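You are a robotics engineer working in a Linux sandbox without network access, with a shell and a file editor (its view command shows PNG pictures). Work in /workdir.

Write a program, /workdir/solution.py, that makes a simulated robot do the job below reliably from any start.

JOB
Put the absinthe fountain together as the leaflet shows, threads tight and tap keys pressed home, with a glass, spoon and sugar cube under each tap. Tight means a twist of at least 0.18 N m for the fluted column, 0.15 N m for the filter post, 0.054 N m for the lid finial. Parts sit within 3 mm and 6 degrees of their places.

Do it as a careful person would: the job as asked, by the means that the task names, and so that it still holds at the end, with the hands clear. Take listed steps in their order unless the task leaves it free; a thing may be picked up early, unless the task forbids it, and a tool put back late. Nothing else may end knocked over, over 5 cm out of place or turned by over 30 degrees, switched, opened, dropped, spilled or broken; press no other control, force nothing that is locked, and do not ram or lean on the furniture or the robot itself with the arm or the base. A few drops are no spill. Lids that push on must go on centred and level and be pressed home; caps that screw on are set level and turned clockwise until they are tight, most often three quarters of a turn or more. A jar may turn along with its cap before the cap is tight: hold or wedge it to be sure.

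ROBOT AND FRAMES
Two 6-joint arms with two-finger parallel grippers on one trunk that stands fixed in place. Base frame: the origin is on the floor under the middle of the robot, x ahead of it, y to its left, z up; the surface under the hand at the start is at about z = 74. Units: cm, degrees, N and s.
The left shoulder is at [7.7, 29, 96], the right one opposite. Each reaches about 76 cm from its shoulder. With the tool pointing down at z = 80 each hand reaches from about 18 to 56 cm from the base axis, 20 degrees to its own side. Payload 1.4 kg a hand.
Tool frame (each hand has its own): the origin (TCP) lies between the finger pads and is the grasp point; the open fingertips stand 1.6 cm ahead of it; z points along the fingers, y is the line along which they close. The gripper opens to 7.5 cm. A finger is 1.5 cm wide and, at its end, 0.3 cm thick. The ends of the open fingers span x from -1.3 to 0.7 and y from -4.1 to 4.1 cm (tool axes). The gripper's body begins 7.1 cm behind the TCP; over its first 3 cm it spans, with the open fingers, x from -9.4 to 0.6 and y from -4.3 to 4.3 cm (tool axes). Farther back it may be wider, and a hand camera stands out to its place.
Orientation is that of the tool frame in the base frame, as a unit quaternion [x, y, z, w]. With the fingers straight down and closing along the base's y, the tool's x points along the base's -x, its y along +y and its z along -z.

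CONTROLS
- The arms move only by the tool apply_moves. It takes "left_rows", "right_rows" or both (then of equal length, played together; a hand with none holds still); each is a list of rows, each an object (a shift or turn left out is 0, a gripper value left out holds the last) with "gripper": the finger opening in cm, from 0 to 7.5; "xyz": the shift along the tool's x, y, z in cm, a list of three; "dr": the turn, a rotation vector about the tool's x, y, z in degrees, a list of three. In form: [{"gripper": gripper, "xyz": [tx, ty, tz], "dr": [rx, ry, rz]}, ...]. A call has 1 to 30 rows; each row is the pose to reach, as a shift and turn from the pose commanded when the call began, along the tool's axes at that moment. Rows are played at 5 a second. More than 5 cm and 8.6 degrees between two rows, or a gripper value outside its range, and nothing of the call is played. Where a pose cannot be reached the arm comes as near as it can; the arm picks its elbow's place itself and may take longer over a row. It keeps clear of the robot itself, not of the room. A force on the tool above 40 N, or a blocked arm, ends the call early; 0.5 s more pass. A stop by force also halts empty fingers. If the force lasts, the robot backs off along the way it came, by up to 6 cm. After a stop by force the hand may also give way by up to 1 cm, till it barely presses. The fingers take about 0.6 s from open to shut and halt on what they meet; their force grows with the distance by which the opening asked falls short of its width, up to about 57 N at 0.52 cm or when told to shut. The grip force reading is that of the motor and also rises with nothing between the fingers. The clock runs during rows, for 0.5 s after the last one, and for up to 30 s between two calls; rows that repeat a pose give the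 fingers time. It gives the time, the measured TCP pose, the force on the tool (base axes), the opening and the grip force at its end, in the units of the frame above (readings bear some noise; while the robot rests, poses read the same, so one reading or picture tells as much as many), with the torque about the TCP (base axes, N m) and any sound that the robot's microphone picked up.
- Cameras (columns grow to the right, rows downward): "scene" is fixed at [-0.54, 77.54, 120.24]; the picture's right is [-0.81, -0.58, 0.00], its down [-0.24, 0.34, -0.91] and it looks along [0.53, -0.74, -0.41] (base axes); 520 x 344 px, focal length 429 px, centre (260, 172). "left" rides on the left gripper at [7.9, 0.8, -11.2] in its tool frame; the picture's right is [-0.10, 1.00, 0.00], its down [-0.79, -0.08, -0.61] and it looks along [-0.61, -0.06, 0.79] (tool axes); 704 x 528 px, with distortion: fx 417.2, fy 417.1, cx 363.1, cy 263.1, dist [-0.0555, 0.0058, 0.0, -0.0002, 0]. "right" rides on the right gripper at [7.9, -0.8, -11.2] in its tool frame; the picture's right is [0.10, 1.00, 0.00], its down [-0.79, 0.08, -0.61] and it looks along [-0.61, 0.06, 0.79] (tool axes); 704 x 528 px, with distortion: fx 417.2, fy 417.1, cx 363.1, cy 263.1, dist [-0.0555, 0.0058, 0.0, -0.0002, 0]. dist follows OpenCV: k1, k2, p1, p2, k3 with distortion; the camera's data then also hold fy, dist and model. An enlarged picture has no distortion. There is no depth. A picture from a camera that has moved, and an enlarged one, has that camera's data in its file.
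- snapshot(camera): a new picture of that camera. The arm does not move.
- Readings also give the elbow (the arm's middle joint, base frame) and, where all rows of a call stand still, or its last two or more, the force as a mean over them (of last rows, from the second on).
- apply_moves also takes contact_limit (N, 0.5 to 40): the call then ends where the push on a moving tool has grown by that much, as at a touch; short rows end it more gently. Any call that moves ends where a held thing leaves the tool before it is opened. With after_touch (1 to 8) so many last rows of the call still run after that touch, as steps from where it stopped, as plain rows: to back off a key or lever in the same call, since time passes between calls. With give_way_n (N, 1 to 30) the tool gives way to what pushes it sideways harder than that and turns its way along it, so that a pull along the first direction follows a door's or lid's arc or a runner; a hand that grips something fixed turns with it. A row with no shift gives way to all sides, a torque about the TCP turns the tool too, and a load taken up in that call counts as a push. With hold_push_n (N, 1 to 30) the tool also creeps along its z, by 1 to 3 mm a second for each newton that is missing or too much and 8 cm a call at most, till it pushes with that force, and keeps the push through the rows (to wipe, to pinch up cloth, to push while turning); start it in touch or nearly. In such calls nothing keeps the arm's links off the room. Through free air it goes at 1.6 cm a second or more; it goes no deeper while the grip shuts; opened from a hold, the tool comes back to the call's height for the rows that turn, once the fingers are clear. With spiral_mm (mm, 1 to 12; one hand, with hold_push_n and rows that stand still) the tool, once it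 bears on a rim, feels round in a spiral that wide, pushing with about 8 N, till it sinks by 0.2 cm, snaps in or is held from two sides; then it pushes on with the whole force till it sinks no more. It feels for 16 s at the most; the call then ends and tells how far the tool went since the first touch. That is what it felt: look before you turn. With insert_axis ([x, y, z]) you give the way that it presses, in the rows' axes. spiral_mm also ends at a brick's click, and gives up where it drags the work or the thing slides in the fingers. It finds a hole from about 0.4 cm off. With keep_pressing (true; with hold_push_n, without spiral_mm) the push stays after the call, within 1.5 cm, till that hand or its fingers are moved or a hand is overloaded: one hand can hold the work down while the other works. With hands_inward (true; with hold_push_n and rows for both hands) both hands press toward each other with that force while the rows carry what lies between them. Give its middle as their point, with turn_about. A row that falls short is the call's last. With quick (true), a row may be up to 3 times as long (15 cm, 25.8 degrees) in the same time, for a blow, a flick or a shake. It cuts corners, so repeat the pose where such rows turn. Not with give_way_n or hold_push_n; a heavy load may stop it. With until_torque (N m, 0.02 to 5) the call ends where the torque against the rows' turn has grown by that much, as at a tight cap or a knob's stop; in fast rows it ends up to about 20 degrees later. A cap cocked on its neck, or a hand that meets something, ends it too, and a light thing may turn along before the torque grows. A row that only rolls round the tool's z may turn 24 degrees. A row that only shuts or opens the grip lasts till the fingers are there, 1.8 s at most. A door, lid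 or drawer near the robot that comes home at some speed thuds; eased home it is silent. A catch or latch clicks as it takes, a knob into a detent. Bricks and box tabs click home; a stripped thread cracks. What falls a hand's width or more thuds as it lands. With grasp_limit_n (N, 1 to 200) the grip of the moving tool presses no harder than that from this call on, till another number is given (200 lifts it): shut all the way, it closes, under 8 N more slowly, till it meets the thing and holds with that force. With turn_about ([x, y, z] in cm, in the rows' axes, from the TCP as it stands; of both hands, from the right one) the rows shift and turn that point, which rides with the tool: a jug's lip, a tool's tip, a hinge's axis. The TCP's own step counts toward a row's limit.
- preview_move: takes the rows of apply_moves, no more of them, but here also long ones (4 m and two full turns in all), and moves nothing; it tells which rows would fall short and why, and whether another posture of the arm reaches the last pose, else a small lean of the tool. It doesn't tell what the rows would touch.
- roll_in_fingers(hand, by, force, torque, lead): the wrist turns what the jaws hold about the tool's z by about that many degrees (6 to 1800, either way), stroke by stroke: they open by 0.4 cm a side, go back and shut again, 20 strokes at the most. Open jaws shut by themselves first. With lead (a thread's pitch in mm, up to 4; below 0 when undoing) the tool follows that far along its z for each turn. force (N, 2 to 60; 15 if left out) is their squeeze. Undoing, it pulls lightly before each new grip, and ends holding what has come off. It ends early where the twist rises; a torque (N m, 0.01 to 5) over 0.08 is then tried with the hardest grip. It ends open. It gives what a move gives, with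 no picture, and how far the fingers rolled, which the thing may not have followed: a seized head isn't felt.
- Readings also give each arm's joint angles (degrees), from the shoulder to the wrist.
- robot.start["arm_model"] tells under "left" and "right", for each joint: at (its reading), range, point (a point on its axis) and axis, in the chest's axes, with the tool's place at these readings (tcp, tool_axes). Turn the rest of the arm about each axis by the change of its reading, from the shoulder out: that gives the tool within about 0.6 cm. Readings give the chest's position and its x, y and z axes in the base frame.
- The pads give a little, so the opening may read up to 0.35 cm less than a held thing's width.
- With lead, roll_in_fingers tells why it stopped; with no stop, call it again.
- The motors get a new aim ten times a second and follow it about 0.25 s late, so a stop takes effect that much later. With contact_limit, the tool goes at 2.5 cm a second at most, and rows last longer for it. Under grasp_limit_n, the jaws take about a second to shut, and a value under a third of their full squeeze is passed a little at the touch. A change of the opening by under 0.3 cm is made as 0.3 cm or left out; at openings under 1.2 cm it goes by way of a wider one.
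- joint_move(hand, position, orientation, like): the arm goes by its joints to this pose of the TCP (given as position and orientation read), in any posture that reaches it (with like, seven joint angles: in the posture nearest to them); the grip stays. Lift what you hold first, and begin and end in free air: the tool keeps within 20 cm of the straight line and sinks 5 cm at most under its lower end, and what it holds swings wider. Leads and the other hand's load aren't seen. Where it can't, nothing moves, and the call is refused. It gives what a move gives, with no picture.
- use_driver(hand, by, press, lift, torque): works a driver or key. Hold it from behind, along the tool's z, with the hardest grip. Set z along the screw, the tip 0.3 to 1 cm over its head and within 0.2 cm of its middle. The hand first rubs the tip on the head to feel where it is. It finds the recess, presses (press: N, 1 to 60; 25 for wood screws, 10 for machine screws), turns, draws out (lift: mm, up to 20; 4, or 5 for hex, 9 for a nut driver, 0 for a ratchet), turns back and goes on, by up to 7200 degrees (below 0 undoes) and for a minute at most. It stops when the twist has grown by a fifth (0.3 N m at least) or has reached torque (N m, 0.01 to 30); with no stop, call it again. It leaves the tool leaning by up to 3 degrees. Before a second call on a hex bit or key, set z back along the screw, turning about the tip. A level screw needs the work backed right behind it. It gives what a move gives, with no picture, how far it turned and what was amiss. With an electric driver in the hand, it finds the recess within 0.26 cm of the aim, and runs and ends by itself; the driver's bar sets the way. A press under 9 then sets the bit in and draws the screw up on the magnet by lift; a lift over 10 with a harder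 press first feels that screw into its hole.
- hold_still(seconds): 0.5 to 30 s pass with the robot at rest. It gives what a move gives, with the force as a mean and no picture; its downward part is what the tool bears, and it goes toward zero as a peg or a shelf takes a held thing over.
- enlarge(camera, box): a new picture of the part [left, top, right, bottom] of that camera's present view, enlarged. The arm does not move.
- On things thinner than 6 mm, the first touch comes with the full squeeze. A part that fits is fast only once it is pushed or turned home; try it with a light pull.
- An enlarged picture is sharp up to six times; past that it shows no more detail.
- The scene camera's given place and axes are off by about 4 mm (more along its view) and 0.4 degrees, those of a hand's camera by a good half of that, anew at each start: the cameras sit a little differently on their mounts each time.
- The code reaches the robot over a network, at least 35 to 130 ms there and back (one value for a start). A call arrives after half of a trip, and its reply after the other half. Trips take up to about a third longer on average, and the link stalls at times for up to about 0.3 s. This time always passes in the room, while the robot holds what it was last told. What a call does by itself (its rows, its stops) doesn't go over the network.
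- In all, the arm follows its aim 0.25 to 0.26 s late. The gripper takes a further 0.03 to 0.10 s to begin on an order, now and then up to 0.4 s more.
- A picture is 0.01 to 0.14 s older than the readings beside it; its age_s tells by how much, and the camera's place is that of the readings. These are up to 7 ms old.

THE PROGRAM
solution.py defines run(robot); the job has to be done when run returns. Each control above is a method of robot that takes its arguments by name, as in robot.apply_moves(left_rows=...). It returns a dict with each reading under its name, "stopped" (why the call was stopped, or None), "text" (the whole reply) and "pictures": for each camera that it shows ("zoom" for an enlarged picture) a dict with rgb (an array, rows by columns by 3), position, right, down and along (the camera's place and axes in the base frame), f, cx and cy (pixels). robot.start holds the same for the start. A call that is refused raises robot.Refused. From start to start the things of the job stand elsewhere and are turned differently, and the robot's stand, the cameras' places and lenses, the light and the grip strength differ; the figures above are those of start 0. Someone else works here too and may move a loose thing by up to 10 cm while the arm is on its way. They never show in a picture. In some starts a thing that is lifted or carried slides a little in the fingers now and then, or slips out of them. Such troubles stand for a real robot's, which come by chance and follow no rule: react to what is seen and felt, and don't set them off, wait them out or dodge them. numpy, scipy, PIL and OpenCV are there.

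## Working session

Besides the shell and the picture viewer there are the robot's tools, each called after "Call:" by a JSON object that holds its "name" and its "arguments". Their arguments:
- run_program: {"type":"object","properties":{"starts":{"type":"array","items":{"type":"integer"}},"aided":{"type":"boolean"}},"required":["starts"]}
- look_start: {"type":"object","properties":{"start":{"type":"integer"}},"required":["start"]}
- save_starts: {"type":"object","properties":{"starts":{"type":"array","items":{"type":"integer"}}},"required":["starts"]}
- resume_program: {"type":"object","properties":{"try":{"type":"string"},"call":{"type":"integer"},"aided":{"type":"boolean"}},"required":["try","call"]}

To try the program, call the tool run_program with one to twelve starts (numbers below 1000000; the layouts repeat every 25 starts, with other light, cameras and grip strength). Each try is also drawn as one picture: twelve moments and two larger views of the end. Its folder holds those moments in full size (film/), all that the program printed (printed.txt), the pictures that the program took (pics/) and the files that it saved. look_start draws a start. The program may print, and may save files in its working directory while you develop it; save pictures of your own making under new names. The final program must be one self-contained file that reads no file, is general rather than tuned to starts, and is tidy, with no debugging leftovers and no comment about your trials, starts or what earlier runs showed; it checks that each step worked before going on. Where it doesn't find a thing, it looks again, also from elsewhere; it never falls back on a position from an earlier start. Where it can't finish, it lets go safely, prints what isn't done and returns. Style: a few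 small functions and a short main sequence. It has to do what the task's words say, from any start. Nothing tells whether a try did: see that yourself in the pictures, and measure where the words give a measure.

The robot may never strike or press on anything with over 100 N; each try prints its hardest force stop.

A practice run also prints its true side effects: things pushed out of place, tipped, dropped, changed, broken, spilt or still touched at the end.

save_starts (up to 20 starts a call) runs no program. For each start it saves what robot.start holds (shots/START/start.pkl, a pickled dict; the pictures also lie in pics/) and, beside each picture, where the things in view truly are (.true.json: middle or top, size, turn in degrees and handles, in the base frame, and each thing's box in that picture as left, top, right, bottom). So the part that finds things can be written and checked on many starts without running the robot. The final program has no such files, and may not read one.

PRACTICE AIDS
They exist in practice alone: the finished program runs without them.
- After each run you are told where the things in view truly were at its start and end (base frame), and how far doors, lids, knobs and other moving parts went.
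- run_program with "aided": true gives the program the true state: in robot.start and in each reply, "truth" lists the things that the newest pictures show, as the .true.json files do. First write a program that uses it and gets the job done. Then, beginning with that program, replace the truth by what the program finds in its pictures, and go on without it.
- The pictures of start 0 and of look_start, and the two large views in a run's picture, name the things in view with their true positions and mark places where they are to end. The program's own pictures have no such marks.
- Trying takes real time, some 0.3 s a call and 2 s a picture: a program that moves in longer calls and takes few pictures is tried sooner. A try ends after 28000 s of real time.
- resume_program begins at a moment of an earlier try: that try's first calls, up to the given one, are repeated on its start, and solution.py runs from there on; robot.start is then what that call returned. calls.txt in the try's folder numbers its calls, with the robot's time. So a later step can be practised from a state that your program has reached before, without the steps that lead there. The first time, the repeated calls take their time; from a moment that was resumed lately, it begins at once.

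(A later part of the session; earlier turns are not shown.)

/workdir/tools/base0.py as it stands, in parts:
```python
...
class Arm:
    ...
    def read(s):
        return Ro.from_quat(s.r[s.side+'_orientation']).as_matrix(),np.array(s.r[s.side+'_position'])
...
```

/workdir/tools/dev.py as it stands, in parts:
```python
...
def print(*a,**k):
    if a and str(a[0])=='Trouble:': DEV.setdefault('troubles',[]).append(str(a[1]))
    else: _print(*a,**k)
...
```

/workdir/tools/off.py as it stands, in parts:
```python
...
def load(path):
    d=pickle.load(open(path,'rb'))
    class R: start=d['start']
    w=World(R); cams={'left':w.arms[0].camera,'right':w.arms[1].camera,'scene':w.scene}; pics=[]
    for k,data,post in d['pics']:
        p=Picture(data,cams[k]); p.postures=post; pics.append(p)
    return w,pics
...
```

View /workdir/tmp/m.png

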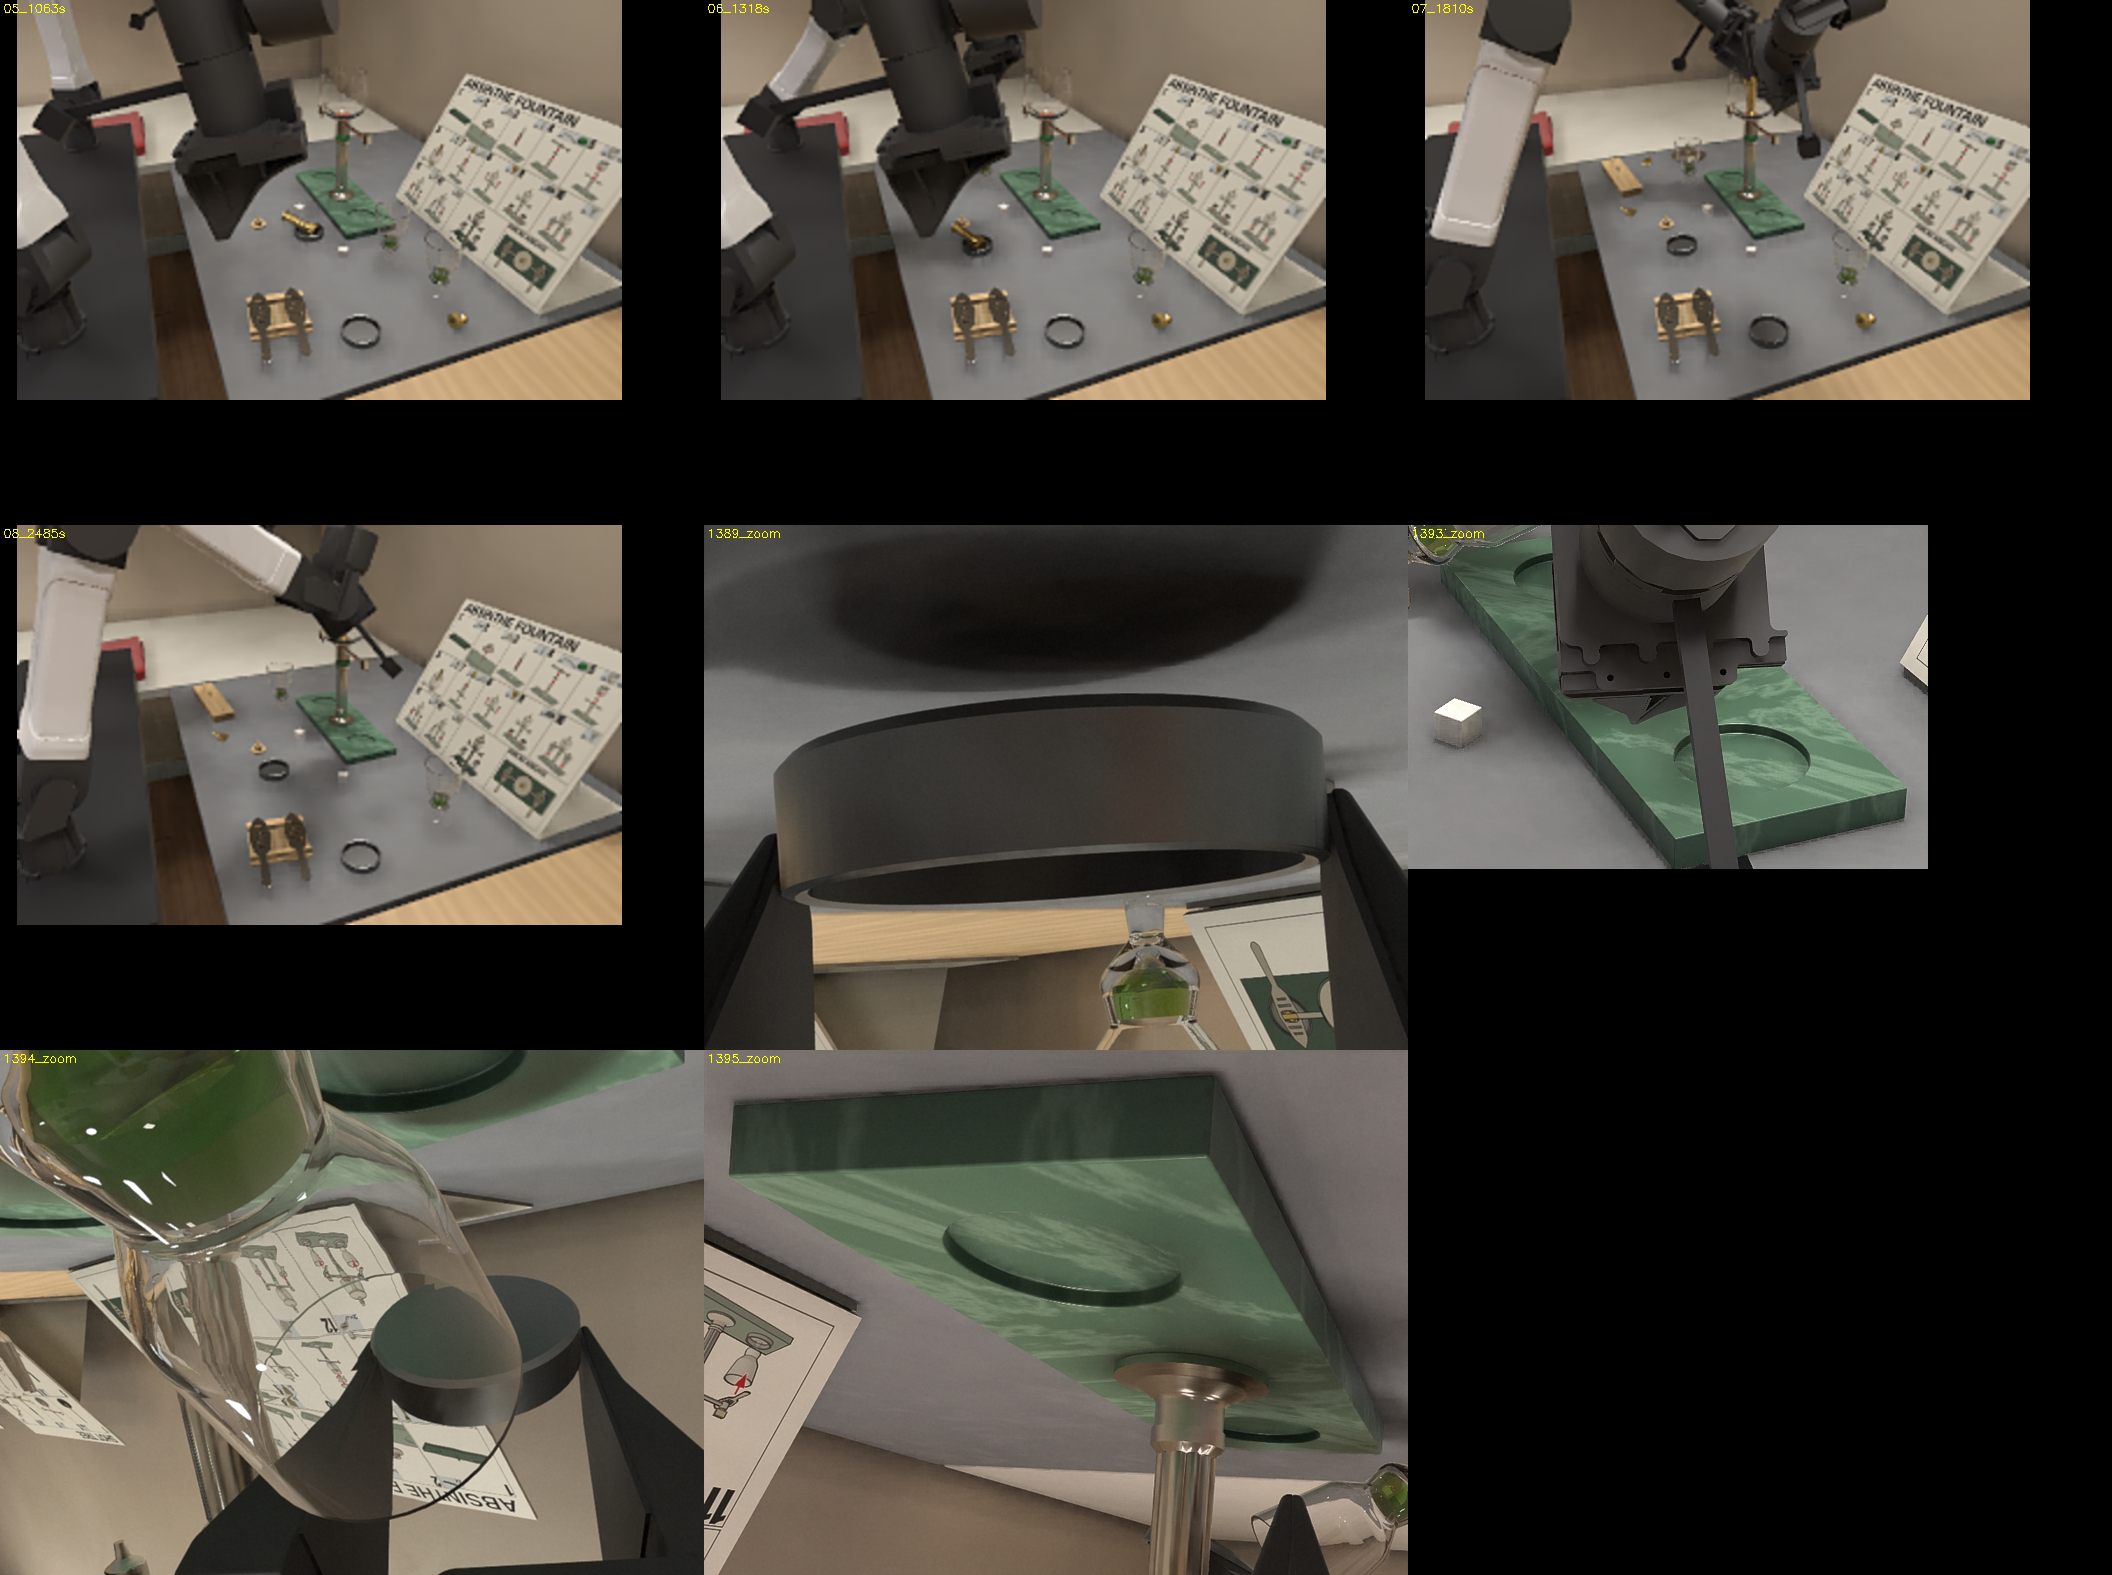

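```bash
cd /workdir; cat src/f_motion.py; cat src/c_arm.py
```

```text
# ---------------------------------------------------------------- moving the arms

STIFFNESS = np.radians([80, 78, 80, 11, 10, 10])  # N m per degree
DEAD_BAND = np.array([0.12, 0.4, 0.22, 0.17, 0.18, 0.19])
SLAB, TRUNK = box((-20, 16), (-45, 45), (78.5, 85.6), 50), box((-20, 5), (-14, 14), (70, 104), 50)
UNSEEN = thinned(box((17, 90), (-60, 60), (TABLE, TABLE + 20), 50).surface(2.5), 2)
MOUNT = Shape(bulk=[rod((0, 0, -10), (0, 0, 4), 4.6)], step=1.5)
WIDE = 7.5


def camera_pose(data):
    T = pose(data["position"])
    T[:3, :3] = Rotation.from_matrix(np.c_[data["right"], data["down"], data["along"]]).as_matrix()
    return T


class Arm:
    """One arm. Its methods take true poses and joint angles, and make up for the arm's errors."""

    def __init__(self, world, name, side):
        self.world, self.name, self.side = world, name, side
        start, belief = world.robot.start, world.belief
        self.origin = pose((6, 30 * side, 96))
        self.shoulder = Body(belief, "shoulder", self.origin, [0.5, 0.8, 0.5, 1.2, 0.8, 0.6])
        self.tool = Joints(belief, side, self.shoulder)
        self.held, self.hold, self.bias, self.squeeze = None, None, np.zeros(6), 200
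        self.sense(start)
        self.command = self.trimmed = self.tool.read
        mount = inv(self.origin @ forward(side, self.command)) @ camera_pose(start["pictures"][name])
        self.camera = Body(belief, name, mount, [0.25, 0.25, 0.25, 0.12, 0.12, 0.12], self.tool)

    @property
    def other(self):
        return next(arm for arm in self.world.arms if arm is not self)

    def sense(self, reply):
        q = np.delete(reply[self.name + "_joint angles"], 2)
        miss = reply[self.name + "_position"] - (self.origin @ forward(self.side, q))[:3, 3]
        q = q + np.degrees(np.linalg.pinv(levers(self.side, q).T) @ miss)
        self.opening = reply[self.name + "_grip_width"]
        self.tool.sense(q, -self.torques(q, 0))
        self.state = q, self.opening

    def torques(self, q, push):
        """The joint torques that bear the held thing and push down with that force."""
        if self.held is None:
            return levers(self.side, q) @ UP * -push / 100
        return levers(self.side, q, self.load_at(np.eye(4))) @ UP * (WEIGHTS.get(self.held.kind, 0) - push) / 100

    def load_at(self, T):
        """The middle of the held thing, for a pose of the tool."""
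        return apply(T @ self.held.local, self.held.shape.middle)

    def postures(self, poses):
        return inverse(self.side, inv(self.shoulder.pose) @ poses)

    def solve(self, T):
        """The joint angles for a tool pose, or None if it is out of reach."""
        q = self.postures(T)
        return q if self.slack(q) > 0 else None

    def slack(self, q):
        """How many degrees are left to the nearest joint limit or singular posture."""
        q = q - self.tool.offsets
        return np.nan_to_num(np.minimum(q - LIMITS[:, 0], LIMITS[:, 1] - q).min(-1), nan=-99)

    def pose_at(self, q):
        return self.shoulder.pose @ forward(self.side, q)

    def bodywork(self, q=None):
        """The arm's shapes, and where they are now or in another posture."""
        frames = self.shoulder.pose @ (self.tool.frames if q is None else links(self.side, q))
        T = frames[-1] @ HOME_TOOL
        return ([(FINGERS[s], T @ pose((0, s * self.opening / 2, 0))) for s in (1, -1)] + [(PALM, T), (STALK, T)]
                + [(shape, frames[k]) for k, shape in LINKS.items()])

    def play(self, commands, opening=None, **options):
        """Sends joint commands as rows, with more rows between those that lie far apart."""
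        rows, last = [], self.command
        for q in commands:
            step = untwist(inv(forward(self.side, last)) @ forward(self.side, q))
            rows += list(np.linspace(last, q, int(max(norm(step[:3]) / 7.5, norm(step[3:]) / 4.4)) + 2)[1:])
            last = q
        grip = {} if opening is None else {"gripper": float(np.clip(opening, 0, WIDE))}
        for chunk in np.array_split(rows, (len(rows) + 29) // 30):
            steps = [untwist(inv(forward(self.side, self.command)) @ forward(self.side, q)) for q in chunk]
            reply = self.world.robot.apply_moves(
                **{self.name + "_rows": [{"xyz": list(s[3:]), "dr": list(s[:3]), **grip} for s in steps]}, **options)
            for arm in self.world.arms:
                arm.sense(reply)
            why, short = reply["stopped"], "out of reach" in reply["text"]
            self.command = chunk[-1]
            if why or short:
                self.relax()
            if short and abs(self.command - chunk[-1]).max() > 8:
                why = "the arm fell short"
            if why and "left the tool" in why:
                raise Lost(self.held, "a thing slipped from the fingers")
            if why:
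                raise (Resisted if "torque grew" in why else Failed)(why)
        return reply

    def relax(self):
        """Commands the pose that the arm has got to; after a stop, the robot's own aim lies a little off it."""
        self.command, robot = self.tool.read, self.world.robot
        T = self.origin @ forward(self.side, self.command)
        with contextlib.suppress(robot.Refused):
            self.sense(robot.joint_move(hand=self.name, position=list(T[:3, 3]), like=list(np.insert(self.command, 2, 0)),
                                        orientation=list(Rotation.from_matrix(T[:3, :3]).as_quat())))

    def bias_at(self, q):
        """What has been learnt of the command's error holds only near the posture where it was learnt."""
        return self.bias * np.exp(-(norm(q - self.trimmed) / 50) ** 2)

    def follow(self, path, push=0, opening=None, grip_first=False, **options):
        """Goes through true joint angles. The commands lead by the joints' friction and by the load."""
        commands, last, lead = [self.command] * grip_first, self.tool.angles, np.zeros(6)
        for q, force in zip(path, np.broadcast_to(push, len(path))):
            lead, last = np.clip(lead + (q - last) * 2.5, -DEAD_BAND, DEAD_BAND), q
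            commands.append(self.tool.reading_for(q) + lead + self.bias_at(q) + self.torques(q, force) / STIFFNESS)
        return self.play(commands, opening, **options)

    def line(self, start, goal, step=1.0):
        """Joint angles along the straight way between two poses, or None."""
        turn, shift = turn_of(inv(start) @ goal), goal[:3, 3] - start[:3, 3]
        n = int(max(norm(shift), norm(turn) / 4) / step) + 1
        path = [self.solve(moved(start @ pose(turn=turn * t), start[:3, 3] + shift * t)) for t in np.arange(1, n + 1) / n]
        return None if any(q is None for q in path) else path

    def slide(self, goal, step=1.0, push=0, **options):
        """Goes straight to a pose nearby."""
        path = self.line(self.tool.pose, goal, step)
        if path is None:
            raise Failed("a place is out of reach")
        return self.follow(path + path[-1:], push, **options)

    def glide(self, goal, step=1.0):
        """Goes straight to a pose in free air."""
        self.slide(goal, step)
        self.trim(self.solve(goal))

    def trim(self, wanted):
        """Learns from what a move in free air has left over."""
        if norm((self.pose_at(wanted) - self.tool.pose)[:3, 3]) > 2.5:
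            self.relax()
            raise Failed("something holds the hand back")
        error = wanted - self.tool.angles
        self.bias, self.trimmed = np.clip(self.bias_at(wanted) + error - 0.7 * np.clip(error, -0.3, 0.3), -4, 4), wanted

    def settle(self, goal, point=(0, 0, 0), near=0.07, tries=5):
        """Corrects the pose in free air till a point of the tool is where it should be."""
        for _ in range(tries):
            miss = apply(goal, point) - apply(self.tool.pose, point)
            if norm(miss * (1, 1, 0.5)) < near and norm(turn_of(inv(goal) @ self.tool.pose)) < 0.7:
                return
            self.glide(goal)

    def grip(self, opening, squeeze=None, rows=2):
        self.squeeze = squeeze or self.squeeze
        return self.play([self.command] * rows, opening, grasp_limit_n=self.squeeze)

    def soar(self):
        """Takes the hand as high as it gets on a straight way."""
        ways = [path for _, path, _ in Space(self).exits(self.tool.pose, self.tool.angles, 4, self.opening)]
        self.follow(max(ways, key=lambda path: self.pose_at(path[-1])[2, 3]))

    def travel(self, goal, opening=None, whole=True):
        """Goes to a pose by a way that keeps clear of everything; if not the whole way, then up to its narrow end."""
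        space = Space(self, opening)
        out, rest, home = space.route(goal, 4.0)
        if out and len(space.openings) > 1:
            self.follow(out)
            out = []
        rest += home * whole
        self.follow(out + rest + rest[-1:], opening=opening)
        self.trim(rest[-1])

    def approach(self, *way):
        """Travels to a pose. If need be, the other arm makes way for a while."""
        try:
            self.travel(*way)
        except Blocked:
            post = self.other.tool.pose
            self.world.park(self.other)
            self.travel(*way)
            with contextlib.suppress(Blocked):
                self.other.travel(post)


class Space:
    """What one arm has to keep clear of: the things, and the other arm in some postures (None: as it stands)."""

    def __init__(self, arm, opening=None, touching=(), postures=(None,), ignoring=()):
        self.arm, self.brink = arm, 0
        things = [t for t in arm.world.things if t is not arm.held and t not in ignoring]
        other = [apply(T, shape.cloud) for q in postures for shape, T in arm.other.bodywork(q)]
        other += [apply(a.shoulder.pose, MOUNT.cloud) for a in arm.world.arms] + [UNSEEN] * arm.world.wary
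        self.trees = [cKDTree(np.concatenate([apply(t.pose, t.shape.cloud) for t in things if t not in spared] + other),
                              balanced_tree=False, compact_nodes=False) for spared in (touching, ())]
        self.openings = [arm.opening] + ([] if opening is None or abs(opening - arm.opening) < 0.3 else [opening])
        self.load = np.zeros((0, 4))
        if arm.held:
            self.load = np.pad(apply(arm.held.local, thinned(arm.held.shape.cloud, 0.6)), ((0, 0), (0, 1)))

    def room(self, q, openings=None):
        """The least distance to anything, up to 5 cm. The fingers and their load may meet what they are to touch."""
        arm = self.arm
        frames = arm.shoulder.pose @ links(arm.side, q)
        T, widths = frames[-1] @ HOME_TOOL, openings or self.openings
        if arm.held and (arm.held.kind == "glass" and lean(T @ arm.held.local) > 25 or arm.load_at(T)[0] < self.brink):
            return -1
        fingers = np.concatenate([(FINGER_BALLS + (0, w / 2, 0, 0)) * (1, s, 1, 1) for w in widths for s in (1, -1)])
        room = min(5.0, 0.3 + 5 * (apply(T, fingers[:, :3])[:, 2].min() - TABLE))
        if T[0, 3] < 38 and T[2, 3] < 100:  # the robot guards its own stand by the readings
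            hand, read = np.r_[fingers, PALM_BALLS], arm.origin @ forward(arm.side, q - arm.tool.offsets)
            room = min(room, SLAB.gap(apply(read, hand[:, :3])).min() - 0.7)
        groups = [(T, fingers), (T, self.load)], [(T, PALM_BALLS)] + [(frames[k], b) for k, b in LINK_BALLS.items()]
        for tree, group, table in zip(self.trees, groups, (TABLE - 1.2, TABLE)):
            points = np.concatenate([apply(T, b[:, :3]) for T, b in group])
            gaps = np.min([tree.query(points, eps=0.15, distance_upper_bound=max(room, 0) + 1)[0], SLAB.gap(points) + 0.5,
                           TRUNK.gap(points), points[:, 2] - table], 0)
            room = min(room, (gaps - np.concatenate([b[:, 3] for _, b in group])).min())
        return room

    def walk(self, way, length, need, speed, openings=None):
        """Steps along a way (a function from 0..1 to joint angles), slowly where it is narrow; None if blocked."""
        path, t, step = [], 0.0, 0.5
        while t < 1:
            t = min(1.0, t + step / max(length, 0.01))
            q = way(t)
            room = -1 if q is None else self.room(q, openings)
            if room < need:
                return None
            path.append(q)
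            step = np.clip(0.8 * room, 0.6, min(speed, step + 0.25 * speed, 0.7 + 0.5 * length * (1 - t)))
        return path

    def exits(self, T, q, speed, opening):
        """Straight ways out from a pose, each as (cost, path, room at its end)."""
        room = self.room(q, [opening])
        out = [(0, [q], self.room(q))]
        back, level = -T[:3, 2], unit(-T[:3, 2] * (1, 1, 0) + 0.2 * T[:3, 0] * (1, 1, 0))
        shifts = [(UP * h, 0) for h in (3, 7, 12, 19)] + [(d * v, 0) for d in (5, 10) for v in (back, level)]
        for shift, tilt in shifts + [(UP * 10, 14), (UP * 10, 26), (UP * 7 + level * 7, 0)] if out[0][2] < 5 else []:
            turn = np.cross(UP, level) * tilt
            path = self.walk(lambda t: self.arm.solve(moved(pose(turn=t * turn) @ T, T[:3, 3] + t * shift)), norm(shift),
                             min(room - 0.25, 1) if room > 0.55 else room - 0.15, speed, [opening])
            if path:
                out.append((norm(shift) + tilt / 4, [q] + path, self.room(path[-1])))
        if max(end for _, _, end in out) < 0.7:
            ways = [lambda t, v=v: self.arm.solve(moved(T, T[:3, 3] + t * v)) for v in circle(6, 2, n=8)[:-1]]
            for way in ways + [lambda t: q + 0.3 * t * (HOME_ANGLES - q)]:
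                path = self.walk(way, 12, room - 0.15, speed, [opening])
                out += [(12, [q] + path, self.room(path[-1]))] if path else []
        return out

    def sweep(self, stops, need, speed):
        """The way through some postures with all joints turning evenly, or None."""
        path = []
        for a, b in zip(stops, stops[1:]):
            if min(self.room(a + (b - a) * t) for t in (0.5, 0.25, 0.75)) < need:
                return None
        for a, b in zip(stops, stops[1:]):
            poses = [forward(self.arm.side, q) for q in np.linspace(a, b, 5)]
            steps = [untwist(inv(x) @ y) for x, y in zip(poses, poses[1:])]
            length = 4 * max(max(norm(s[3:]), norm(s[:3]) / 1.9) for s in steps)
            part = self.walk(lambda t: a + (b - a) * t, length, need, speed)
            if part is None:
                return None
            path += part
        return path

    def detour(self, starts, ends, need, speed):
        """Lets ways branch out from two sets of postures till they meet. Gives the stops from a start to an end."""
        trees = [[q] for q in starts], [[q] for q in ends]
        for n in range(500):
            mine, theirs = trees[n % 2], trees[1 - n % 2]
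            way, size = mine[int(len(mine) * RNG.random() ** 0.6)], RNG.choice((0.35, 1))
            T, swing = self.arm.pose_at(way[-1]), pose(turn=size * RNG.normal(0, (7, 7, 18)))
            q = self.arm.solve(moved(swing @ T, T[:3, 3] + size * RNG.normal((-3, 0, 2), 6)) if n % 4 < 2 else
                               self.arm.pose_at(way[-1] + size * RNG.normal(0.15 * (HOME_ANGLES - way[-1]), 10)))
            if q is not None and self.room(q) > need and self.sweep([way[-1], q], need, speed):
                mine.append(way + [q])
                for other in sorted(theirs, key=lambda other: norm(other[-1] - q))[:2]:
                    if self.sweep([q, other[-1]], need, speed):
                        stops = (way + [q] + other[::-1])[::-1 if n % 2 else 1]
                        for k in range(len(stops) - 2, 0, -1):
                            if self.sweep([stops[k - 1], stops[k + 1]], need, speed):
                                del stops[k]
                        return stops

    def route(self, goal, speed):
        """The way to a pose in three parts: out from where the arm is, through the open, and in to the pose.

        If it can, it carries nothing out beyond the table's edge.
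        """
        arm, end, demands = self.arm, self.arm.solve(goal), [(2.0, 0), (1.2, 0), (0.7, 0)]
        if end is None or self.room(end, self.openings[-1:]) < 0.1:
            raise Blocked("a place is out of reach")
        exits = (self.exits(arm.tool.pose, arm.tool.angles, speed, self.openings[0]),
                 self.exits(goal, end, speed, self.openings[-1]))
        if arm.held:
            brink = min(arm.world.edge + 5, arm.load_at(arm.tool.pose)[0], arm.load_at(goal)[0]) - 0.7
            demands = [(2.0, brink), (1.2, brink)] + demands
        for need, self.brink in demands:
            outs, homes = ({tuple(path[-1]): (cost, path) for cost, path, _ in side if self.room(path[-1]) >= need}
                           for side in exits)
            pairs = sorted(itertools.product(outs, homes), key=lambda pair: outs[pair[0]][0] + homes[pair[1]][0])
            stops = next((pair for pair in np.array(pairs) if self.sweep(pair, need, speed)), None)
            if pairs and stops is None:
                stops = self.detour(np.array(list(outs)), np.array(list(homes)), need, speed)
            between = stops is not None and self.sweep(stops, need - 0.3, speed)
            if between:
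                return outs[tuple(stops[0])][1][1:], between, homes[tuple(stops[-1])][1][-2::-1]
        raise Blocked("found no free way")


# ---------------------------------------------------------------- the arms' geometry
# side is 1 for the left arm and -1 for the right; poses here are relative to the shoulder.

LIMITS = np.array([[-85, 85], [-86, 116], [30, 173], [-86, 86], [18, 162], [-116, 116]], float)
HOME_ANGLES = np.array([0, 0, 90, 90, 90, 0], float)
JOINT_POINTS = np.array([[0, 0, 0], [2, 0, 0], [2, 0, 26.4], [26.5, 0, 32.4], [26.5, 0, 25], [26.5, 0, 20]])
HOME_TOOL = pose((22.1, 0, 8.37), (0, 180, 0))
LINK_WEIGHTS = [(1, (2, 0, 13), 12), (2, (14, 0, 31), 10), (3, (27, 0, 27), 4.5), (4, (26.5, 0, 22), 4), (5, (26, 0, 16), 7)]


def joint_axes(side):
    return np.array([[0, 0, -side], [0, 1, 0], [0, 1, 0], [0, 1, 0], [side, 0, 0], [0, 0, side]], float)


def links(side, q):
    """How each link lies, as a motion from the home posture."""
    T, out = np.eye(4), []
    for point, axis, angle in zip(JOINT_POINTS, joint_axes(side), q - HOME_ANGLES):
        step = pose(turn=axis * angle)
        step[:3, 3] = point - step[:3, :3] @ point
        T = T @ step
        out.append(T)
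    return np.array(out)


def forward(side, q):
    return links(side, q)[-1] @ HOME_TOOL


def joint_lines(side, frames):
    """A point on each joint's axis, and that axis."""
    return (np.einsum("nij,nj->ni", frames[:, :3, :3], JOINT_POINTS) + frames[:, :3, 3],
            np.einsum("nij,nj->ni", frames[:, :3, :3], joint_axes(side)))


def levers(side, q, point=(0, 0, 0)):
    """How a point in tool axes moves per radian of each joint; also each joint's torque per force there."""
    frames = links(side, q)
    points, axes = joint_lines(side, frames)
    return np.cross(axes, apply(frames[-1] @ HOME_TOOL, point) - points)


def gravity_torques(side, q):
    frames, torques = links(side, q), np.zeros(6)
    points, axes = joint_lines(side, frames)
    for link, centre, weight in LINK_WEIGHTS:
        torques[:link + 1] -= weight * np.cross(axes, apply(frames[link], centre) - points)[:link + 1, 2] / 100
    return torques


def inverse(side, T):
    """The joint angles for tool poses; not numbers beyond the arm's length."""
    x, y, z, p = np.moveaxis(T[..., :3, :], (-1, -2), (0, 1))
    wrist = p - 4.4 * x - 16.63 * z
    h = np.arctan2(wrist[1], wrist[0])
    c, s = np.cos(h), np.sin(h)
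    dip = (np.arctan2(c * z[0] + s * z[1], z[2]) + 1) % (2 * np.pi) - 1
    u, v = np.hypot(*wrist[:2]) - 2 - 7.4 * np.sin(dip), wrist[2] - 7.4 * np.cos(dip)
    upper, fore = 26.4, np.hypot(24.5, 6)
    bend = (u * u + v * v - upper ** 2 - fore ** 2) / (2 * upper * fore)
    bend = np.arccos(np.where(abs(bend) < 1, bend, np.nan))
    q2 = np.arctan2(u, v) - np.arctan2(fore * np.sin(bend), upper + fore * np.cos(bend))
    q3 = bend + np.arctan2(6, 24.5)
    x0 = np.array([c * np.cos(dip), s * np.cos(dip), -np.sin(dip)])
    q5 = np.pi / 2 + side * np.arcsin(np.clip(c * z[1] - s * z[0], -1, 1))
    return np.degrees(np.stack([-side * h, q2, q3, dip - q2 - q3, q5, side * np.arctan2((y * x0).sum(0), (x * x0).sum(0))], -1))


def finger_hulls(sign):
    """One finger in tool axes, with its pad at y = 0."""
    tip = [(0.75, 0, 1.6), (0.75, 0.15, 1.6), (-0.3, 0, 1.6), (-0.3, 0.15, 1.6)]
    waist = [(0.75, 0, -1.3), (0.75, 0.62, -1.3), (-2.9, 0, -1.3), (-2.7, 0.5, -1.3)]
    knee = [(0.75, 0.05, -3.5), (0.75, 1.6, -3.5), (-4.9, 0.05, -3.5), (-4.7, 1.3, -3.5)]
    root = [(0.8, 0.2, -7), (0.8, 2.35, -7), (0.8, 2.35, -5.3), (-9.3, 0.2, -5.4), (-9.3, 2.35, -5.6), (-9.3, 2.35, -7),
            (-9.3, 0.2, -7)]
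    return [Hull(np.array(a + b) * (1, sign, 1), 2) for a, b in ((tip, waist), (waist, knee), (knee, root))]


def rod(a, b, r):
    """A six-sided bar from a to b."""
    a, b = np.array(a, float), np.array(b, float)
    u = unit(np.cross(b - a, (0.1, 1, 0.2)))
    ring = circle(r * 1.08, n=6)[:-1, :2] @ [u, unit(np.cross(b - a, u))]
    return Hull(np.r_[a + ring, b + ring], 5)


def balls(hull, step, radius):
    """Points over a hull's surface, each with the room that it needs."""
    points = thinned(hull.surface(step / 2), step)
    return np.c_[np.r_[points, hull.hull.points], np.full(len(points) + len(hull.hull.points), radius)]


FINGERS = {s: Shape(bulk=finger_hulls(s), step=2) for s in (1, -1)}
PALM = Shape(bulk=[box((-9.4, 1), (-4.3, 4.3), (-10.5, -6.2), 5), rod((-4.4, 0, -10), (-4.4, 0, -20), 2.9)], step=2)
STALK = Shape(bulk=[rod((-1.5, 0, -12), (8, 0, -12), 0.7),
                    Hull([(8.7 + x, y, -11.9 + z) for x, z in ((1.7, 0), (0, 1.7), (-1.7, 0), (0, -1.7)) for y in (-2, 2)], 5)],
              step=2)
LINKS = {1: Shape(bulk=[rod((2, 0, -8), (2, 0, 28), 4.5)], step=4), 2: Shape(bulk=[rod((0, 0, 29), (28, 0, 32.4), 4)], step=4),
         3: Shape(bulk=[rod((26.5, 0, 34), (26.5, 0, 25), 3.6), rod((29, 0, 25), (36.3, 0, 25), 3.2)], step=3)}
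FINGER_BALLS = np.concatenate([balls(h, *x) for h, x in zip(FINGERS[1].solids, ((0.45, 0), (0.7, 0.1), (1.4, 0.4)))])
PALM_BALLS = np.concatenate([balls(h, 1.6, 0.5) for h in PALM.solids + STALK.solids])
LINK_BALLS = {k: np.concatenate([balls(h, 2.2, 0.8) for h in LINKS[k].solids]) for k in (2, 3)}
```

```bash
cd /workdir; P=runs/048_start23; python3 - <<'E'
import cv2,json,numpy as np,glob
P='/workdir/runs/048_start23/'
ims=[cv2.imread(f) for f in sorted(glob.glob(P+'film/0[678]*'))]; print(ims[0].shape)
out=[cv2.resize(i[100:260,180:400],None,fx=3,fy=3,interpolation=cv2.INTER_CUBIC) for i in ims]
cv2.imwrite('tmp/m.png',np.hstack(out))
print(open(P+'pics/000_scene.json').read()[:600])
for n in (1380,1381,1384,1389,1393,1394,1395): 
    d=json.load(open(P+f'pics/{n}_zoom.json')); print(n,np.round(d['position'],1),np.round(d['along'],2))
E
sed -n 1370,1400p $P/calls.txt | tr '\n' ';'
```

```text
(400, 640, 3)
{"position": [19.57, -78.24, 124.98], "right": [0.9343, -0.3566, 0.0], "down": [-0.1676, -0.4391, -0.8827], "along": [0.3148, 0.8246, -0.47], "f": 405.5, "cx": 260.0, "cy": 172.0, "age_s": 0.037}
1380 [26.   6.4 79.8] [ 0.66 -0.75  0.04]
1381 [ 47.4 -23.7  83.8] [ 0.17  0.98 -0.  ]
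1384 [27.1  5.6 78.8] [ 0.65 -0.76  0.04]
1389 [28.2  4.5 78.5] [ 0.65 -0.75  0.05]
1393 [ 19.6 -78.2 125. ] [ 0.31  0.82 -0.47]
1394 [47.2 23.4 81.1] [ 0.83 -0.5   0.25]
1395 [ 47.4 -23.7  83.8] [ 0.17  0.98 -0.  ]
1370 2681.2 s enlarge;1371 2681.4 s enlarge;1372 2681.7 s enlarge;1373 2681.8 s enlarge;1374 2683.5 s apply_moves;1375 2684.5 s apply_moves;1376 2685.5 s apply_moves;1377 2686.6 s apply_moves;1378 2687.6 s apply_moves;1379 2689.4 s apply_moves;1380 2695.6 s apply_moves;1381 2697.1 s apply_moves;1382 2698.5 s apply_moves;1383 2699.3 s apply_moves;1384 2700.5 s apply_moves;1385 2702.6 s apply_moves;1386 2702.7 s enlarge;1387 2702.8 s enlarge;1388 2708.3 s apply_moves;1389 2710.8 s apply_moves;1390 2710.9 s enlarge;1391 2711.0 s enlarge;1392 2711.2 s enlarge;1393 2711.4 s enlarge;1394 2711.5 s enlarge;1395 2712.4 s apply_moves;1396 2717.7 s apply_moves;1397 2720.6 s apply_moves;1398 2725.7 s apply_moves;1399 2730.2 s apply_moves;1400 2730.3 s enlarge;
```

View /workdir/tmp/m.png

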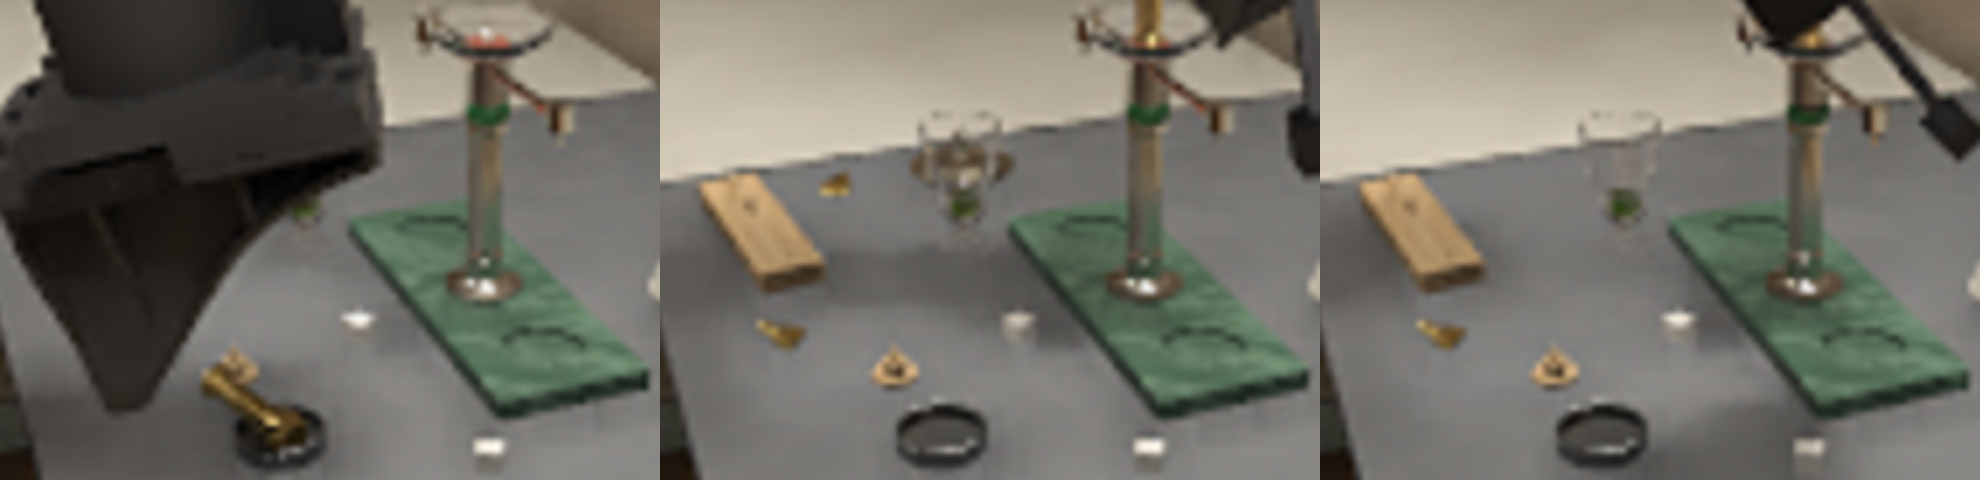

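```bash
cd /workdir; for s in 23 101 20 21 22 24 102 105 106 107; do echo "$s: $(grep joint_move runs/048_start$s/calls.txt | awk '{printf "%s ",$1}')"; done; sed -n 1318,1352p runs/048_start23/calls.txt | awk '{printf "%s:%s:%s ",$1,$2,substr($4,1,1)}'; echo; grep -h "out of reach" runs/04[5-7]*/log.txt | cut -c1-330 | sort | awk 'NR%4==1' | head -30;  grep -c "out of reach" runs/047*/log.txt | tr '\n' ' '
```

```text
23: 193 199 422 900 906 924 1099 1104 1155 1323 
101: 76 80 84 197 203 524 530 696 701 
20: 208 214 531 537 
21: 190 196 213 496 502 656 662 
22: 219 225 504 510 695 700 
24: 201 207 505 511 654 660 
102: 233 239 551 557 674 680 
105: 174 180 516 522 647 653 
106: 254 260 577 583 755 761 
107: 184 190 484 490 665 671 
1318:2628.0:a 1319:2629.5:a 1320:2629.6:e 1321:2633.9:a 1322:2637.8:a 1323:2638.6:j 1324:2638.7:e 1325:2638.8:e 1326:2639.0:e 1327:2642.3:a 1328:2646.8:a 1329:2649.8:a 1330:2650.7:a 1331:2651.9:a 1332:2654.0:a 1333:2654.1:e 1334:2654.2:e 1335:2656.9:a 1336:2657.1:e 1337:2657.2:e 1338:2658.4:a 1339:2658.6:e 1340:2660.0:a 1341:2662.1:a 1342:2662.9:a 1343:2664.3:a 1344:2664.4:e 1345:2668.5:a 1346:2672.3:a 1347:2672.4:e 1348:2672.5:e 1349:2672.7:e 1350:2673.1:e 1351:2673.2:e 1352:2673.4:e 
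[1011] travel FAILED a place is out of reach
[1056] travel FAILED a place is out of reach
[1105] travel FAILED a place is out of reach
[1127] travel FAILED a place is out of reach
[1137] travel FAILED a place is out of reach
[1167] travel FAILED a place is out of reach
[1197] travel FAILED a place is out of reach
[1244] travel FAILED a place is out of reach
[1280] travel FAILED a place is out of reach
[1301] travel FAILED a place is out of reach
[1333] travel FAILED a place is out of reach
[1353] travel FAILED a place is out of reach
[1379] travel FAILED a place is out of reach
[1390] travel FAILED a place is out of reach
[1420] travel FAILED a place is out of reach
[1431] travel FAILED a place is out of reach
[1440] travel FAILED a place is out of reach
[1466] travel FAILED a place is out of reach
[1483] MISHAP a place is out of reach ['attempt', 'mount', 'mount', 'carry', 'deliver', 'insert', 'align', 'settle', 'glide', 'slide']
[1494] travel FAILED a place is out of reach
[1573] travel FAILED a place is out of reach
[1830] travel FAILED a place is out of reach
[1855] travel FAILED a place is out of reach
[1978] travel FAILED a place is out of reach
[257] carry FAILED a place is out of reach
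[370] travel FAILED a place is out of reach
[451] carry FAILED a place is out of reach
[455] carry FAILED a place is out of reach
[463] TEXT left hand out of reach, approached as far as the arm can: row 1 (row 1: the arm would meet the other arm; short by 2.4 cm and 1.0 degrees)
[472] carry FAILED a place is out of reach
runs/047_start75/log.txt:0 runs/047_start78/log.txt:0 runs/047_start79/log.txt:0 runs/047_start84/log.txt:0 runs/047_start86/log.txt:0 runs/047_start88/log.txt:0 runs/047_start89/log.txt:0 runs/047_start90/log.txt:0 runs/047_start91/log.txt:0 runs/047_start92/log.txt:0 runs/047_start93/log.txt:3 runs/047_start94/log.txt:3 
```

```bash
cd /workdir; grep -h "TEXT.*out of reach" runs/04[2-7]*/log.txt | cut -c1-260 | head -20; echo; sed -n 66,90p runs/048_start101/calls.txt | awk '{printf "%s:%s:%s ",$1,$2,substr($4,1,1)}'; sed -n 1310,1324p runs/048_start23/calls.txt | awk '{printf "%s:%s:%s ",$1,$2,substr($4,1,1)}'
```

```text
[461] TEXT left hand out of reach, approached as far as the arm can: row 1 (row 1: the arm would meet the other arm; short by 1.1 cm and 1.0 degrees)
[463] TEXT left hand out of reach, approached as far as the arm can: row 1 (row 1: the arm would meet the other arm; short by 2.4 cm and 1.0 degrees)
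[465] TEXT left hand out of reach, approached as far as the arm can: row 1 (row 1: the arm would meet the other arm; short by 1.5 cm and 0.0 degrees)
[468] TEXT left hand out of reach, approached as far as the arm can: row 1 (row 1: the arm would meet the other arm; short by 0.5 cm and 0.0 degrees)
[479] TEXT left hand out of reach, approached as far as the arm can: row 1 (row 1: the arm would meet the other arm; short by 1.4 cm and 0.0 degrees)
[491] TEXT left hand out of reach, approached as far as the arm can: row 1 (row 1: the arm would meet the other arm; short by 1.3 cm and 0.0 degrees)

66:149.7:a 67:155.8:a 68:155.9:e 69:158.7:a 70:158.8:e 71:162.7:a 72:162.8:e 73:182.0:a 74:183.6:a 75:185.8:a 76:186.7:j 77:186.8:e 78:187.0:e 79:188.7:a 80:189.6:j 81:189.7:e 82:189.8:e 83:191.5:a 84:192.4:j 85:192.5:e 86:192.6:e 87:195.2:a 88:198.2:a 89:198.3:e 90:198.4:e 1310:2621.0:a 1311:2621.2:e 1312:2621.3:e 1313:2622.6:a 1314:2623.6:a 1315:2623.7:e 1316:2625.2:a 1317:2627.2:a 1318:2628.0:a 1319:2629.5:a 1320:2629.6:e 1321:2633.9:a 1322:2637.8:a 1323:2638.6:j 1324:2638.7:e 
```

```bash
cd /workdir; cat > solution.py <<'E'
def run(robot):
    print(robot.start["text"][:1500])
E
sed -n 60,140p tools/dev.py
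```

```text
def mark(w,name):
    r=w.robot.hold_still(seconds=.5)
    for a in w.arms: a.sense(r)
    checkpoint(w,name)
_measure=World.measure
def measure(w,picture,thing,*a,**k):
    before=inv(picture.camera.pose)@thing.pose
    fit=_measure(w,picture,thing,*a,**k); fit.used=fit.score>SEEN
    if not hasattr(picture,'free') and DEV['save']:
        if not hasattr(picture,'im'): picture.im=bgr(picture); picture.n=DEV['calls']; picture.fits=[]
        bl=w.blockers(picture.camera,thing)
        px=visible_edges(picture,thing.shape,fit.pose,bl)[0]
        for u in px: cv2.circle(picture.im,tuple((u*16).astype(int)),22,(0,255,0) if fit.used else (0,0,255),-1,cv2.LINE_AA,4)
        os.makedirs('ov',exist_ok=True); cv2.imwrite('ov/%04d.jpg'%picture.n,picture.im)
        d=apply(fit.pose,thing.shape.middle)-apply(before,thing.shape.middle)
        log('  see',picture.camera.kind,thing.kind,'%.2f/%.2f n=%d'%(fit.score,fit.least,len(px)),'shift',d,'turn %.1f'%norm(fit.twist[:3]))
        picture.fits.append((thing.kind,fit.pose,fit.score,[(t.kind,inv(picture.camera.pose)@t.pose) for t in w.things if t is not thing],[T for s,T in bl[-11:]]))
        with open('ov/%04d.pkl'%picture.n,'wb') as f: pickle.dump(dict(f=picture.f,centre=picture.centre,warp=picture.warp,cam=picture.camera.kind,pose=picture.camera.pose,fits=picture.fits,jpg=cv2.imencode('.jpg',picture.rgb,[1,95])[1]),f)
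    return fit
World.measure=measure
def traced(name,show=lambda *a,**k:''):
    owner,attr=(globals()[name.split('.')[0]],name.split('.')[1]) if '.' in name else (None,name)
    f=getattr(owner,attr) if owner else globals()[attr]
    def g(*a,**k):
        try: r=f(*a,**k)
        except Failed as e: log(attr,'FAILED',e); raise
        log(attr,show(r,*a,**k)); return r
    setattr(owner,attr,g) if owner else globals().__setitem__(attr,g)
def miss(arm,goal): return 'miss %s %.1fdeg'%(arm.tool.pose[:3,3]-goal[:3,3],norm(turn_of(inv(goal)@arm.tool.pose)))
traced('Arm.slide',lambda r,arm,goal,*a,**k:'%s %s %s F%s'%(arm.name,miss(arm,goal),a,np.array(r[arm.name+'_ft_force'])))
traced('Arm.travel',lambda r,arm,goal,*a,**k:'%s to %s %s'%(arm.name,goal[:3,3],miss(arm,goal)))
traced('Arm.grip',lambda r,arm,*a,**k:'%s %s -> %.2f %.1fN'%(arm.name,a,arm.opening,DEV['last'][arm.name+'_grasp_force']))
for _f in sorted(glob.glob('/workdir/tools/trace*.py')): exec(open(_f).read())
def begin(robot):
    robot=Rec(robot)
    if robot.start.get('time_s',1)>0: return resume(robot)
    w=World(robot); find_things(w)
    r=robot.hold_still(seconds=.5)
    for a in w.arms: a.sense(r)
    assign_places(w); log('stock',[(t.kind,np.round(t.position,1).tolist(),round(lean(t.pose))) for t in w.things])
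    checkpoint(w,'stock'); return w
_print=print
def print(*a,**k):
    if a and str(a[0])=='Trouble:': DEV.setdefault('troubles',[]).append(str(a[1]))
    else: _print(*a,**k)
def guard(f):
    def run(robot):
        try: f(begin(robot))
        except Failed as e: print('FAILED',e); log(traceback.format_exc())
        import resource
        print(dict(collections.Counter(t for t in DEV.get('troubles',[]) if 'rolled' not in t)))
        print('calls',DEV['calls'],'pics',DEV['pics'],'real %.0f robot %.0f cpu %.0f mem %.0f'%(time.time()-DEV['t0'],DEV['rt'],time.process_time(),resource.getrusage(0).ru_maxrss/1e3))
    return run
def whole(w):
    assemble(w)
    w.stand_back()
    print('END',[t.kind for t in w.loose]); mark(w,'end')
def get(w,kind): return [t for t in w.things if t.kind==kind][0]
```

Call:
{"name": "resume_program", "arguments": {"try": "048_start101", "call": 75}}

```text
start 101: the program ran to its end; ended at 186 s after 0 calls; force stops 0; side effects: none; picture: runs/050_start101/film.png
truly, at the start (base frame, cm): marble plinth middle [59.9, -19.1, 76.5], turned -91.0 degrees; bell foot middle [41.9, -8.3, 75.1], turned 126.0 degrees; green knop middle [38.5, 0.8, 74.8], turned 65.0 degrees; tap crosspiece middle [30.1, -18.1, 75.5], turned -79.0 degrees; rubber gasket middle [47.9, -16.9, 75.6], turned -63.0 degrees; fountain bowl middle [66.0, 6.6, 78.5], turned -66.0 degrees; domed lid middle [46.4, 14.4, 76.2], turned 23.0 degrees; pewter saucer middle [43.8, -39.3, 74.7], turned -3.0 degrees; absinthe glass middle [44.2, -29.6, 79.2], turned -125.0 degrees; slotted spoon middle [30.8, -42.3, 75.6], turned -90.0 degrees; sugar cube middle [30.8, -52.3, 74.7], turned -141.0 degrees; pewter saucer middle [50.8, -51.4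, 74.7], turned -124.0 degrees; absinthe glass middle [59.0, -41.9, 79.2], turned 1.0 degrees; slotted spoon middle [36.2, -42.3, 75.6], turned -90.0 degrees; sugar cube middle [46.2, -22.6, 74.7], turned 127.0 degrees; fluted column middle [32.0, 21.2, 84.6], turned -90.0 degrees
truly, at the end (base frame, cm): marble plinth middle [59.9, -19.1, 76.5], turned -91.0 degrees; bell foot middle [41.9, -8.3, 75.1], turned 126.0 degrees; green knop middle [38.5, 0.8, 74.8], turned 65.0 degrees; tap crosspiece middle [30.1, -18.1, 75.5], turned -79.0 degrees; fountain bowl middle [66.0, 6.6, 78.5], turned -66.0 degrees; domed lid middle [46.4, 14.4, 76.2], turned 23.0 degrees; pewter saucer middle [43.8, -39.3, 74.7], turned -3.0 degrees; absinthe glass middle [44.2, -29.6, 79.2], turned -125.0 degrees; slotted spoon middle [30.8, -42.3, 75.6], turned -90.0 degrees; sugar cube middle [30.8, -52.3, 74.7], turned -141.0 degrees; pewter saucer middle [50.8, -51.4, 74.7], turned -124.0 degrees; absinthe glass middle [59.0, -41.9, 79.2], turned 1.0 degrees; slotted spoon middle [36.2, -42.3, 75.6], turned -90.0 degrees; fluted column middle [32.0, 21.2, 84.6], turned -90.0 degrees; filter post middle [25.3, 5.5, 75.2], turned 32.0 degrees; lid finial middle [25.1, -43.0, 74.9], turned 105.0 degrees
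time_s: 185.8
left_position: [57.89, -5.89, 82.7]
left_orientation: [0.522, 0.733, -0.299, 0.319]
left_ft_force: [17.6, -5.1, -1.6]
left_torque: [-0.01, 0.18, 0.05]
left_grip_width: 0.0
left_grasp_force: 39.5
left_joint angles: [27.0, 70.4, 0.0, 39.4, 31.9, 52.0, -30.3]
left_elbow: [29.9, 17.8, 104.9]
right_position: [24.44, 4.25, 95.03]
right_orientation: [-0.412, 0.884, 0.104, 0.197]
right_ft_force: [-6.1, 5.9, 4.1]
right_torque: [0.07, -0.05, -0.04]
right_grip_width: 4.63
right_grasp_force: 0.0
right_joint angles: [62.1, 11.9, 0.0, 99.2, 43.4, 94.0, 11.2]
right_elbow: [9.54, -23.41, 121.8]
right hand out of reach, approached as far as the arm can: row 8 (row 8: the arm would meet the other arm; short by 1.0 cm and 1.0 degrees)
right joints allow a turn about the tool's z of: [110.0, -130.0]
the right forearm leant on something, up to 11 N
chest position: [-0.01, -0.02, 96.0]
chest axes: [[1.0, 0.0, 0.0], [0.0, 1.0, 0.0], [0.0, 0.0, 1.0]]
```

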